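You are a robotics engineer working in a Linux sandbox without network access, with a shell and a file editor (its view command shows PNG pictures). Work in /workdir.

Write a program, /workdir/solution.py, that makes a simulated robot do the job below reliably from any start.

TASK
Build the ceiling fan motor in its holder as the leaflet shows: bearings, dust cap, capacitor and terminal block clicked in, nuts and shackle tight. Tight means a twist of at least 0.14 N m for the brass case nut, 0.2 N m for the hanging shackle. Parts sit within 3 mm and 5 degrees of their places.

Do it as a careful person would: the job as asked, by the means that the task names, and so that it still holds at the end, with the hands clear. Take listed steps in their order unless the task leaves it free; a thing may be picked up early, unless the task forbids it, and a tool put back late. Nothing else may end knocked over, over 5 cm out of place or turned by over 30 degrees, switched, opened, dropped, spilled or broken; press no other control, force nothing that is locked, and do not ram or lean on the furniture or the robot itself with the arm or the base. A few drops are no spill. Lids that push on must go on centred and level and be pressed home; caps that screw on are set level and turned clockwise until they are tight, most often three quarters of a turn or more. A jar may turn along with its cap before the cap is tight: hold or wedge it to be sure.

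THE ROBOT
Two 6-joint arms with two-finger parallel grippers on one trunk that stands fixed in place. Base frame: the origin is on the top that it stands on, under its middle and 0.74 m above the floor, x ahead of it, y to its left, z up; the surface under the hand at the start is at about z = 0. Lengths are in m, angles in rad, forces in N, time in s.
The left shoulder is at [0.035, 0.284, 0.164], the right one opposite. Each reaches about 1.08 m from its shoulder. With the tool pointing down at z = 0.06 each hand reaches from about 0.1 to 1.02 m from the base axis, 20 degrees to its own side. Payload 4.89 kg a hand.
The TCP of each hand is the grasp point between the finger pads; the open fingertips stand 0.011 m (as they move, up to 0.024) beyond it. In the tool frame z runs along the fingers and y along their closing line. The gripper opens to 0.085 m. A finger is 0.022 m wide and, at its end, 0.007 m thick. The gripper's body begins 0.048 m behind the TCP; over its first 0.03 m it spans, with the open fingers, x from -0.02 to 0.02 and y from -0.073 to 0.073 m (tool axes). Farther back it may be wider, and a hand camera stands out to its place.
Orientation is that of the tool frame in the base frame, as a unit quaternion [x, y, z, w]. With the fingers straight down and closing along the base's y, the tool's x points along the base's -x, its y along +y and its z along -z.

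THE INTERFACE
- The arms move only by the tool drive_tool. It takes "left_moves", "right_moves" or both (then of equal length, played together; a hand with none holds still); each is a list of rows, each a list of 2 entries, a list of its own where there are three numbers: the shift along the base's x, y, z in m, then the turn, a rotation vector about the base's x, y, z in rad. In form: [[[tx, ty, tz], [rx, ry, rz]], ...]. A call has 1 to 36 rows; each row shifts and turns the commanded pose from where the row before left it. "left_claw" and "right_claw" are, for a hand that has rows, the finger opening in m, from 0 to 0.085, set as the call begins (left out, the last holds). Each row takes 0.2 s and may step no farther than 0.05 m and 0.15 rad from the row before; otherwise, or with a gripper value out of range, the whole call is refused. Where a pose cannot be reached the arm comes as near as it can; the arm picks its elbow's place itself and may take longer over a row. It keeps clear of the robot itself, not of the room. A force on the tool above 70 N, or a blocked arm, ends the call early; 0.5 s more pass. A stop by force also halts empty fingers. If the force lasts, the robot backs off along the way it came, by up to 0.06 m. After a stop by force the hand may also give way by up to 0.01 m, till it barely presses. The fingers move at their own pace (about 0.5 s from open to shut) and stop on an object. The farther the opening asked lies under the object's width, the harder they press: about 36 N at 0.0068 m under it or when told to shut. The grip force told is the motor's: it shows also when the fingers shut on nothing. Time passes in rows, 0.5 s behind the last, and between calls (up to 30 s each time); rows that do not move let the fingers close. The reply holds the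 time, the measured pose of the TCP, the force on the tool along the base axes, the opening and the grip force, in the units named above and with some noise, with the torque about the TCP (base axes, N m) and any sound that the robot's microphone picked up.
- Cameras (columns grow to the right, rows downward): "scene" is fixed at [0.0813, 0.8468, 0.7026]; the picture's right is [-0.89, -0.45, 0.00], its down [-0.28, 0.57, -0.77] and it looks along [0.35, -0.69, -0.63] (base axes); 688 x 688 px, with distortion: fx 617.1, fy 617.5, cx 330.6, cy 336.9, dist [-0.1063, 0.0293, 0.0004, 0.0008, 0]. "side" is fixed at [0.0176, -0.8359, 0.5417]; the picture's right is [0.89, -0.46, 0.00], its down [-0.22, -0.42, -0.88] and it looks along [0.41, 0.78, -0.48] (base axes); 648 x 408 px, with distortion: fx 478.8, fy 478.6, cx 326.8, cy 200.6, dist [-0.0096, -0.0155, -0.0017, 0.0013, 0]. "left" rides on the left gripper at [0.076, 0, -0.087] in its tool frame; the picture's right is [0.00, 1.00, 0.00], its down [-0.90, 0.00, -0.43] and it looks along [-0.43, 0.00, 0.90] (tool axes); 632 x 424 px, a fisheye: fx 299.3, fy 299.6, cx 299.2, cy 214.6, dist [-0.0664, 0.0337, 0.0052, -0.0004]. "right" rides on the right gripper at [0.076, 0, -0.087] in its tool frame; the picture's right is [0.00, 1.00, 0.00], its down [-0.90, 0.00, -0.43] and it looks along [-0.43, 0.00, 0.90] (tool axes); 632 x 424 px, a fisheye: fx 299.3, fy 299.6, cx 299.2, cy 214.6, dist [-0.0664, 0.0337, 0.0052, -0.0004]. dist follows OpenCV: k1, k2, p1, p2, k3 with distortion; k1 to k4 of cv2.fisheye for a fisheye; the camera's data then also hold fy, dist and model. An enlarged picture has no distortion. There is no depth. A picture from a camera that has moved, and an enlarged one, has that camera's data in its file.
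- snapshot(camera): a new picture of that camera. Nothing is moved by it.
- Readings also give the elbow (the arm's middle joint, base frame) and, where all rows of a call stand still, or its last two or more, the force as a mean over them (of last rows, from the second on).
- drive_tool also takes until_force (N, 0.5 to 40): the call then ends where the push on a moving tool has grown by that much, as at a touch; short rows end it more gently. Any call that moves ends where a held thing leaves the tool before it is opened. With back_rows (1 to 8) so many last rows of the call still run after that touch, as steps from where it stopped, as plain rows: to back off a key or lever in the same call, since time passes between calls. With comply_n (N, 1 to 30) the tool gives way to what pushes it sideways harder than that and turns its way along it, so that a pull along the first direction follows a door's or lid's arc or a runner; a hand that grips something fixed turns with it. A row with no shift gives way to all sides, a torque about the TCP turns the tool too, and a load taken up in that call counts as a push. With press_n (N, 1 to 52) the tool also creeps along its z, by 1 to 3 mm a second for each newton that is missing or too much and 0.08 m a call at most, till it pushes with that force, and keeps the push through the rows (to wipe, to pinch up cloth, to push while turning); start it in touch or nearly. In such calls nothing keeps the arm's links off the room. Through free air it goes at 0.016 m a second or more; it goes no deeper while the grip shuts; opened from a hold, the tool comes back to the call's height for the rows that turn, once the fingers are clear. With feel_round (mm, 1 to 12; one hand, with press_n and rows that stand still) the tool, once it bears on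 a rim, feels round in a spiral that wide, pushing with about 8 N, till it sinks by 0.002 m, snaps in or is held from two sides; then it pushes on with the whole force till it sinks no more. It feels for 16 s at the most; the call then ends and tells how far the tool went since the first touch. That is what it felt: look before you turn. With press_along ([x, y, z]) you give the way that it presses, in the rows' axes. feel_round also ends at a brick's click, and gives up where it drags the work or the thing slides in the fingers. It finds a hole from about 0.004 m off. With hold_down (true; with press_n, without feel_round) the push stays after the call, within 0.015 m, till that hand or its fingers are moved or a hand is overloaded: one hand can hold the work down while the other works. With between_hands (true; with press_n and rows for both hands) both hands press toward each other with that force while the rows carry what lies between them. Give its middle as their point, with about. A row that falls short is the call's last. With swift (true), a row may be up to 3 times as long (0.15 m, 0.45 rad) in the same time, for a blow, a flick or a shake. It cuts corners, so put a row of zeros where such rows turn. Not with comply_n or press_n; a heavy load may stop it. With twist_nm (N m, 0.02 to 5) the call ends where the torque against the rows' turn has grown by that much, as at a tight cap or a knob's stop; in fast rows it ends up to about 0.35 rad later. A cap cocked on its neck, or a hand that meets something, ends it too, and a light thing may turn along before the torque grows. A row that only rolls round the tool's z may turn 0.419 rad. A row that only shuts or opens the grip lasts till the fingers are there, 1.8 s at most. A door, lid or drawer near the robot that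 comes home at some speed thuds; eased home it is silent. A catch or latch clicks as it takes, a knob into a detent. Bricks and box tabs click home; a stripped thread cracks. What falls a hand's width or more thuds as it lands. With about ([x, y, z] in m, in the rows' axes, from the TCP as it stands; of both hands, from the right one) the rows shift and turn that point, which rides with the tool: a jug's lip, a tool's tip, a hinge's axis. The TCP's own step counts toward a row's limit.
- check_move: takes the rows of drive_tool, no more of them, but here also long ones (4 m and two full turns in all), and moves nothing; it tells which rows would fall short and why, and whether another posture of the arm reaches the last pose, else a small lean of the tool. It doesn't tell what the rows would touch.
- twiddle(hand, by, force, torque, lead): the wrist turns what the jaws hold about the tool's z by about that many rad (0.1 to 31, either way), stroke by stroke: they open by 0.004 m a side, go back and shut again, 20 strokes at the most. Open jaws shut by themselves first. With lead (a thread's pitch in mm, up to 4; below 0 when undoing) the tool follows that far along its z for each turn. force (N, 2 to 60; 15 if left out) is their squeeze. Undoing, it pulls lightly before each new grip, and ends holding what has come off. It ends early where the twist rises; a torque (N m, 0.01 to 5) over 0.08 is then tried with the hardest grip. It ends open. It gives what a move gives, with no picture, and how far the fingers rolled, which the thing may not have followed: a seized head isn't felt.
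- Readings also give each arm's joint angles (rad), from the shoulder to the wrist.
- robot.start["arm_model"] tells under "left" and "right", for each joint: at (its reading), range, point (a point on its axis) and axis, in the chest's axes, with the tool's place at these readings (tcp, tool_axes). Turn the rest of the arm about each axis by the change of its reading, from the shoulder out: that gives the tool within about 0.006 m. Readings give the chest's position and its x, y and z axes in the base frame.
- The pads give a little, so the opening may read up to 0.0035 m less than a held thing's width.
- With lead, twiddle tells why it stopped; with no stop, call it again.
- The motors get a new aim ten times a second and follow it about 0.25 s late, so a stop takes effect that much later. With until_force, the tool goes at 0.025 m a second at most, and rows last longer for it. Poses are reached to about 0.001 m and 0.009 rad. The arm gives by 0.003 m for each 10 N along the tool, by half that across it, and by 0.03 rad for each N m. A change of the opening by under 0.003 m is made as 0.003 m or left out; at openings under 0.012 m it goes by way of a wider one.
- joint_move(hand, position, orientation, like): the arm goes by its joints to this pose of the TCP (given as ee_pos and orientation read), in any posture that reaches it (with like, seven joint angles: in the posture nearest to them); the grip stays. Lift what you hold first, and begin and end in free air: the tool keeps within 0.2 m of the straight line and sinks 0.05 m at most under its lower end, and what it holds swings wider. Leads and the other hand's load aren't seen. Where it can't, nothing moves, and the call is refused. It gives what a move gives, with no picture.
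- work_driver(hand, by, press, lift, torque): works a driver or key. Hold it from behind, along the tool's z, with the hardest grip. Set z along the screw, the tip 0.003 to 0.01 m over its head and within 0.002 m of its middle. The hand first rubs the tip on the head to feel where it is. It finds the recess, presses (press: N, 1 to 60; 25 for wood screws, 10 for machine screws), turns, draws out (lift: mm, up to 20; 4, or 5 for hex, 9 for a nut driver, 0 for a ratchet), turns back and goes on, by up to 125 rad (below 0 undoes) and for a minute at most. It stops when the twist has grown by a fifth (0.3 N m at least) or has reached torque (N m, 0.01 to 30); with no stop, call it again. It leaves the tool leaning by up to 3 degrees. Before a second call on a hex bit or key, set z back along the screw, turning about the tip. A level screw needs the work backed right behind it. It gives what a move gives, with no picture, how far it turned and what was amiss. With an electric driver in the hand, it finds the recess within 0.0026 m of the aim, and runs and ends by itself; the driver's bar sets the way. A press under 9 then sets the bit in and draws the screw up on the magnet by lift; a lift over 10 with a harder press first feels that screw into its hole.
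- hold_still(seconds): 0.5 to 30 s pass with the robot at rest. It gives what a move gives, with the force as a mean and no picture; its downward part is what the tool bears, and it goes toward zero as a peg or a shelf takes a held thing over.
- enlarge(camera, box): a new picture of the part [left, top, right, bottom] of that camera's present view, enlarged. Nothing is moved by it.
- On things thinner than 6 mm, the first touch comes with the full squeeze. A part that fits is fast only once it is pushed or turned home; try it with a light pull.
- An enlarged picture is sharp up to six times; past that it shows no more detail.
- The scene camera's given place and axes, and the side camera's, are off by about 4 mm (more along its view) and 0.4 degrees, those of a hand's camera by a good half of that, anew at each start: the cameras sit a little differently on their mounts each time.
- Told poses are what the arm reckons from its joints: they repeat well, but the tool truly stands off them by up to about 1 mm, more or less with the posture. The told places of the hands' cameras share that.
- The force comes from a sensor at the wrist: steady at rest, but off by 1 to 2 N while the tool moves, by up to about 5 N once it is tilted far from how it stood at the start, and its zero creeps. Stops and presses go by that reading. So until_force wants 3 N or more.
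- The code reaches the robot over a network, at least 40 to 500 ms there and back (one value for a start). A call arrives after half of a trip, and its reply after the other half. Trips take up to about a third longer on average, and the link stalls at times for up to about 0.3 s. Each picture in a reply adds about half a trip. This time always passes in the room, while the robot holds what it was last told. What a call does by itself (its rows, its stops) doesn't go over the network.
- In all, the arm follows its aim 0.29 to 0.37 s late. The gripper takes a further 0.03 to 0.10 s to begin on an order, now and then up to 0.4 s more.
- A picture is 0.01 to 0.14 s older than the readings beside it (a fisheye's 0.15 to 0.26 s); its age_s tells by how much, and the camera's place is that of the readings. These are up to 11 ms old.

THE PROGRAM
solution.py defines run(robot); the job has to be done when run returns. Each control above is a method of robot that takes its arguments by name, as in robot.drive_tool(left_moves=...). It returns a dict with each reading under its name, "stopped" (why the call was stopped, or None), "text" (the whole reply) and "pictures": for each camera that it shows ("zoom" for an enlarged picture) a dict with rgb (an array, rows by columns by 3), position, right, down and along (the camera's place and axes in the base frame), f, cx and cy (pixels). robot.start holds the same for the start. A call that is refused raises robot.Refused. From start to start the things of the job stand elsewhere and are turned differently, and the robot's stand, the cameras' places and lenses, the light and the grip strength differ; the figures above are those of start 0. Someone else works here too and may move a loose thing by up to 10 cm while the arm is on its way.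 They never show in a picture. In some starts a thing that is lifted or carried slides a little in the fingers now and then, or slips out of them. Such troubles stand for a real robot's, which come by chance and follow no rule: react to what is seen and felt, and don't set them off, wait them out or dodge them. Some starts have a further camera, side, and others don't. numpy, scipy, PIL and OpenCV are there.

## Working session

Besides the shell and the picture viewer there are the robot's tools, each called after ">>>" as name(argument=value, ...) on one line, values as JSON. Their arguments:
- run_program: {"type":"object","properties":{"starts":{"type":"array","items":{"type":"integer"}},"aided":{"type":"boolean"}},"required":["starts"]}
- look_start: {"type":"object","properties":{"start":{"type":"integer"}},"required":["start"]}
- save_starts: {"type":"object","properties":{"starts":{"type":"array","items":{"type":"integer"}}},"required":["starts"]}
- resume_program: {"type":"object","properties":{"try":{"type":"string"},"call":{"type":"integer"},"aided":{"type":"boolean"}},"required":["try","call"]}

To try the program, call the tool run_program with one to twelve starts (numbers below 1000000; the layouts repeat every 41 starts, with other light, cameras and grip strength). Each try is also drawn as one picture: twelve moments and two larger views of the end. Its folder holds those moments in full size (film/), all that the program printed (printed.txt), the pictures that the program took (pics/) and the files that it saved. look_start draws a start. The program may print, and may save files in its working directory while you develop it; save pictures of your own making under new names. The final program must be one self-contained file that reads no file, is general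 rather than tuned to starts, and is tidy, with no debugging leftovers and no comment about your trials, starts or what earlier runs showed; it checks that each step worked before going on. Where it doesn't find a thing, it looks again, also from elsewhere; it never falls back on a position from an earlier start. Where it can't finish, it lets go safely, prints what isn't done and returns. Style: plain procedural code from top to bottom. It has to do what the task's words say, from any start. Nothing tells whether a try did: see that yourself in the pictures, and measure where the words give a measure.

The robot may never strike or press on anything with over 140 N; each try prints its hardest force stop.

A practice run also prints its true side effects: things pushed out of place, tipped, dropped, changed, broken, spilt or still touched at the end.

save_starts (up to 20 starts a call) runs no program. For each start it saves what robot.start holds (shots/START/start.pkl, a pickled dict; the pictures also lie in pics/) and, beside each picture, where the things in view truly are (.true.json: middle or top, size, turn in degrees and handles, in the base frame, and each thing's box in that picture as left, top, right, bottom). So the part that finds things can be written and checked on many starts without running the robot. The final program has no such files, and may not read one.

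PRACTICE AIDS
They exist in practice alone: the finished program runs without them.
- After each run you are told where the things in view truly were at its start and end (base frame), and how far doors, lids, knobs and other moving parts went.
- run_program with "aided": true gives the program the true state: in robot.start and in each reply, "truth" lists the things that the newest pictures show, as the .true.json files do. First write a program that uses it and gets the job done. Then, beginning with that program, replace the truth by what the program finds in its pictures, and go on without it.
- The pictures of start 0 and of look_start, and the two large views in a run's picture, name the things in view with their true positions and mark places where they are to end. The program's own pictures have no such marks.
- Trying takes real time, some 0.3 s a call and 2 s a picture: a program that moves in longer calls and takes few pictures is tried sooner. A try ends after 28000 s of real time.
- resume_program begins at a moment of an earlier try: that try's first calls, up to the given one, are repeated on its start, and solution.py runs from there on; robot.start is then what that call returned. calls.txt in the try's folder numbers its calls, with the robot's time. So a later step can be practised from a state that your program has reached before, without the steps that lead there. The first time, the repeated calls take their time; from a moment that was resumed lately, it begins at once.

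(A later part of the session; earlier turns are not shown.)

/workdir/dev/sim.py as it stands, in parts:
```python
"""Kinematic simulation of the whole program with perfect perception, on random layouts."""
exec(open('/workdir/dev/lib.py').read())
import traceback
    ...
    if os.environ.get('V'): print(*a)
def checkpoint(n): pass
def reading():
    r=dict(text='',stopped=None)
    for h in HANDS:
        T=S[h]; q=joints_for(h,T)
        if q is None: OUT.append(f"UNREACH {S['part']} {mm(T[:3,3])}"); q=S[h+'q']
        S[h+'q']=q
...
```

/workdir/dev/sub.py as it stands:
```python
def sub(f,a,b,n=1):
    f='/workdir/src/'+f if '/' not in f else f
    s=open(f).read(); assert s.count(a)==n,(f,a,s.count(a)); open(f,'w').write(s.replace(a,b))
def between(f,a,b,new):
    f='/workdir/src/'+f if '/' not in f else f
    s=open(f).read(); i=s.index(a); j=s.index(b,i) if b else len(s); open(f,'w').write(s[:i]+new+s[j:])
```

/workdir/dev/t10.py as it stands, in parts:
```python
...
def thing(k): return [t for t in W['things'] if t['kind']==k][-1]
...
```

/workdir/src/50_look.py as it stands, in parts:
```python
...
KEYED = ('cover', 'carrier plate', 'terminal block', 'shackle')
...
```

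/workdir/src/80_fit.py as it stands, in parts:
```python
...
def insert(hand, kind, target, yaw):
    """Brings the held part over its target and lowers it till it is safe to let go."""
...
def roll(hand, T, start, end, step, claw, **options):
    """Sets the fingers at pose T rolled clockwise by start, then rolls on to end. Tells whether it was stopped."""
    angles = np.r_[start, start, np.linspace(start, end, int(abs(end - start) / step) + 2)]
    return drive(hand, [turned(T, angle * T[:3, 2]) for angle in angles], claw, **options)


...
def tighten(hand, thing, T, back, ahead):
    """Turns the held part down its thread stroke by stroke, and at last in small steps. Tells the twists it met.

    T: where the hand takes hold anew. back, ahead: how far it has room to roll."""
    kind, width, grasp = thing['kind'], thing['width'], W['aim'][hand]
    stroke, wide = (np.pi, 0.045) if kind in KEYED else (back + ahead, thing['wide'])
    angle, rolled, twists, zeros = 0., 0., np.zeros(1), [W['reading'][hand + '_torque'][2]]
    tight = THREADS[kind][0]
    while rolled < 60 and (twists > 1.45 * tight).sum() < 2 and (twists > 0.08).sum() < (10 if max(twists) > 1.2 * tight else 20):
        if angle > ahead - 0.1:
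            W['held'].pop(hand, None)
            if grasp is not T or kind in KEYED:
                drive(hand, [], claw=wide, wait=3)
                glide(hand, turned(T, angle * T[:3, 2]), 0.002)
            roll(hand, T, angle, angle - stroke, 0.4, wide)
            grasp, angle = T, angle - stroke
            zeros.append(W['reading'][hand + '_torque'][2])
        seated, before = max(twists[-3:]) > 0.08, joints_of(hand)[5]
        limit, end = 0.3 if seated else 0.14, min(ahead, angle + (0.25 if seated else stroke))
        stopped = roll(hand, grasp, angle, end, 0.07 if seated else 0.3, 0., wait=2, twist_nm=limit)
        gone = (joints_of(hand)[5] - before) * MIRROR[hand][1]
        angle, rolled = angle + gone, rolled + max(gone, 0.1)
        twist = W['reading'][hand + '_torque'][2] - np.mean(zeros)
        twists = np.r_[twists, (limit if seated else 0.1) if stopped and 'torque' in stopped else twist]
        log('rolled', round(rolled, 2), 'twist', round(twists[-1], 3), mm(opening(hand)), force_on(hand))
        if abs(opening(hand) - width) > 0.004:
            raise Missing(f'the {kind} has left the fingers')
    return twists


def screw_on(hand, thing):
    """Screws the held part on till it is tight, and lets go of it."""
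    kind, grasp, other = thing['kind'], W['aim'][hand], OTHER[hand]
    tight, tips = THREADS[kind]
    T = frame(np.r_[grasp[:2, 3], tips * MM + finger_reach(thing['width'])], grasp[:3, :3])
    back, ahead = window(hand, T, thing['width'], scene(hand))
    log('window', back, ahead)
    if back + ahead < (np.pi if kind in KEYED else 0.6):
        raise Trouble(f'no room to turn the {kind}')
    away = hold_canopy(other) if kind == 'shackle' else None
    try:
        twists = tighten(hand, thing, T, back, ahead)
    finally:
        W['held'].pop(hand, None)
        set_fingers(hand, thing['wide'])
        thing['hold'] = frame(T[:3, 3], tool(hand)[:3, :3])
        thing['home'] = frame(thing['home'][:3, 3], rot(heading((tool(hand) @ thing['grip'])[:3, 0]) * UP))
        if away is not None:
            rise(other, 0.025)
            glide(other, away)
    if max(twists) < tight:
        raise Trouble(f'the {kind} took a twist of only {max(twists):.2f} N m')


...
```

```bash
cd /workdir && python3 - <<'E'
import sys; sys.path.insert(0,'/workdir/dev')
from sub import *
sub('80_fit.py',"""            roll(hand, T, angle, angle - stroke, 0.4, wide)
            grasp, angle = T, angle - stroke
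""","""            start = angle - np.pi if kind in KEYED else -back
            roll(hand, T, angle, start, 0.4, wide)
            grasp, angle = T, start
""")
sub('80_fit.py',"""    stroke, wide = (np.pi, 0.045) if kind in KEYED else (back + ahead, thing['wide'])
""","""    wide = 0.045 if kind in KEYED else thing['wide']
""")
sub('80_fit.py',"min(ahead, angle + (0.25 if seated else stroke))","min(ahead, angle + (0.25 if seated else np.pi))")
sub('80_fit.py',"(np.pi if kind in KEYED else 0.6)","(3.3 if kind in KEYED else 0.6)")
sub('/workdir/dev/sim.py',"def checkpoint(n): pass","""def checkpoint(n): pass
_route=route
def route(hand,A,B,boxes,around,load=None):
    t=time.time(); r=_route(hand,A,B,boxes,around,load); S['route']=max(S.get('route',0),time.time()-t)
    if r is None: S['fail']=(hand,A,B,boxes,around,load)
    return r""")
E
rm -f /tmp/stuck*; N=300 python3 dev/sim.py 1 4 5 6 8 9 10 11 12 & N=300 python3 dev/sim.py 13-21; wait; ls /tmp/stuck*
```

```text
13 [365.0, -120.0] 24s/6 rlrrrrrrrlrrlrrrrll mv:nut,cap,sha 
1 [366.2, -24.1] 33s/7 rlrrlrrrrrrrrrrrrlrlr mv:red,spa,nut,sha !terminal block:no clear way for the right hand | GAVEUP terminal block
14 [315.0, -120.0] 34s/9 rlrrrrrrlrrrrlllrrrrrr mv:red,nut,sha !carrier plate:no clear way for the left hand | !capacitor:no clear way for the right hand | GAVEUP capacitor
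4 [313.8, -71.2] 28s/7 rlrrlrrrrrrrlrlrlr mv:nut,nut,cap,sha !washer:the fingers have no room at the washer | GAVEUP washer | !nut:no clear way for the right hand
15 [365.0, -70.0] 28s/6 rlrrlrrrlrlrrlrrrrlr mv:nut,sha !sleeve:no clear way for the right hand
5 [364.8, -119.5] 27s/6 rlrrlrrrrrrrrlrlrrr mv:nut,sha 
16 [365.0, -70.0] 26s/5 rrrrlrrrrrrrrlrrrrr mv:nut,cap,sha 
6 [315.2, -119.0] 36s/7 llrrrrrrrrlrrrrr mv:nut,nut,nut,nut,nut,nut,cap,sha !nut:no clear way for the right hand | !nut:no clear way for the right hand | !nut:no clear way for the right hand | GAVEUP nut | !nut:no clear way for the right hand | !nut:no clear way for the right hand | !nut:no clear way for the right hand | GAVEUP nut | !blue bearing:no view of the blue bearin
17 [365.0, -120.0] 28s/6 rrrrrrrllrrrrrrrr mv:spa,nut,ter,sha !washer:the fingers have no room at the washer | GAVEUP washer | !carrier plate:no view of the carrier plate | GAVEUP carrier plate
8 [361.3, -119.0] 36s/10 rlrrrrrrlrrrrlrlllr mv:nut,sle,cap,sha 
18 [365.0, -20.0] 33s/7 rllrlrrrrrrrrrrll mv:red,nut,nut,sha,sha,sha !nut:the fingers have no room at the nut | !nut:the fingers have no room at the nut | GAVEUP nut | !shackle:no clear way for the right hand | !shackle:no clear way for the right hand | !shackle:no clear way for the right hand | GAVEUP shackle
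9 [311.4, 32.5] 32s/7 rlrrlrrrrrrrlrlllr mv:red,spa,nut,nut,cap,sha !washer:the fingers have no room at the washer | GAVEUP washer
19 [365.0, -20.0] 26s/6 rrrrlrrrrrrrrlrrrlr mv:nut,cap,sha 
20 [365.0, -20.0] 26s/5 rrrrlrrrrlrrrrrlrrl mv:nut,ter,cap,sha 
10 [314.3, -21.6] 35s/8 rlrrlrrrrrlrrlrlrrr mv:spa,nut,cap,sha 
21 [315.0, -120.0] 30s/9 rlrrrrrrlrrrrrrrllr mv:nut,ter,cap,sha 
11 [367.5, -15.6] 30s/5 rlrrlrrrrrrrlrlrlr mv:nut,blu,cap,sha !nut:no clear way for the right hand | !nut:the fingers have no room at the nut | GAVEUP nut
12 [368.0, -18.0] 32s/7 rlrrlrrrlrllrlrlrlr mv:red,nut,cap,sha 
/tmp/stuck_11_5.pkl
/tmp/stuck_11_6.pkl
/tmp/stuck_11_7.pkl
/tmp/stuck_11_8.pkl
/tmp/stuck_14_10.pkl
/tmp/stuck_14_7.pkl
/tmp/stuck_14_8.pkl
/tmp/stuck_14_9.pkl
/tmp/stuck_15_6.pkl
/tmp/stuck_17_11.pkl
/tmp/stuck_17_12.pkl
/tmp/stuck_17_13.pkl
/tmp/stuck_17_2.pkl
/tmp/stuck_17_3.pkl
/tmp/stuck_17_4.pkl
/tmp/stuck_17_5.pkl
/tmp/stuck_18_12.pkl
/tmp/stuck_18_14.pkl
/tmp/stuck_18_16.pkl
/tmp/stuck_18_4.pkl
/tmp/stuck_18_7.pkl
/tmp/stuck_18_8.pkl
/tmp/stuck_18_9.pkl
/tmp/stuck_1_10.pkl
/tmp/stuck_1_8.pkl
/tmp/stuck_1_9.pkl
/tmp/stuck_4_1.pkl
/tmp/stuck_4_2.pkl
/tmp/stuck_4_3.pkl
/tmp/stuck_4_4.pkl
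/tmp/stuck_4_8.pkl
/tmp/stuck_6_10.pkl
/tmp/stuck_6_12.pkl
/tmp/stuck_6_14.pkl
/tmp/stuck_6_16.pkl
/tmp/stuck_6_17.pkl
/tmp/stuck_6_18.pkl
/tmp/stuck_6_3.pkl
/tmp/stuck_6_5.pkl
/tmp/stuck_6_7.pkl
/tmp/stuck_9_4.pkl
/tmp/stuck_9_5.pkl
/tmp/stuck_9_6.pkl
/tmp/stuck_9_7.pkl
```

```bash
cd /workdir && wc -l src/*.py
```

```text
   190 src/10_arm.py
   155 src/20_shapes.py
   219 src/30_sight.py
   203 src/35_find.py
   310 src/40_move.py
   315 src/50_look.py
   201 src/60_grip.py
   137 src/70_handle.py
   318 src/80_fit.py
   191 src/90_job.py
  2239 total
```

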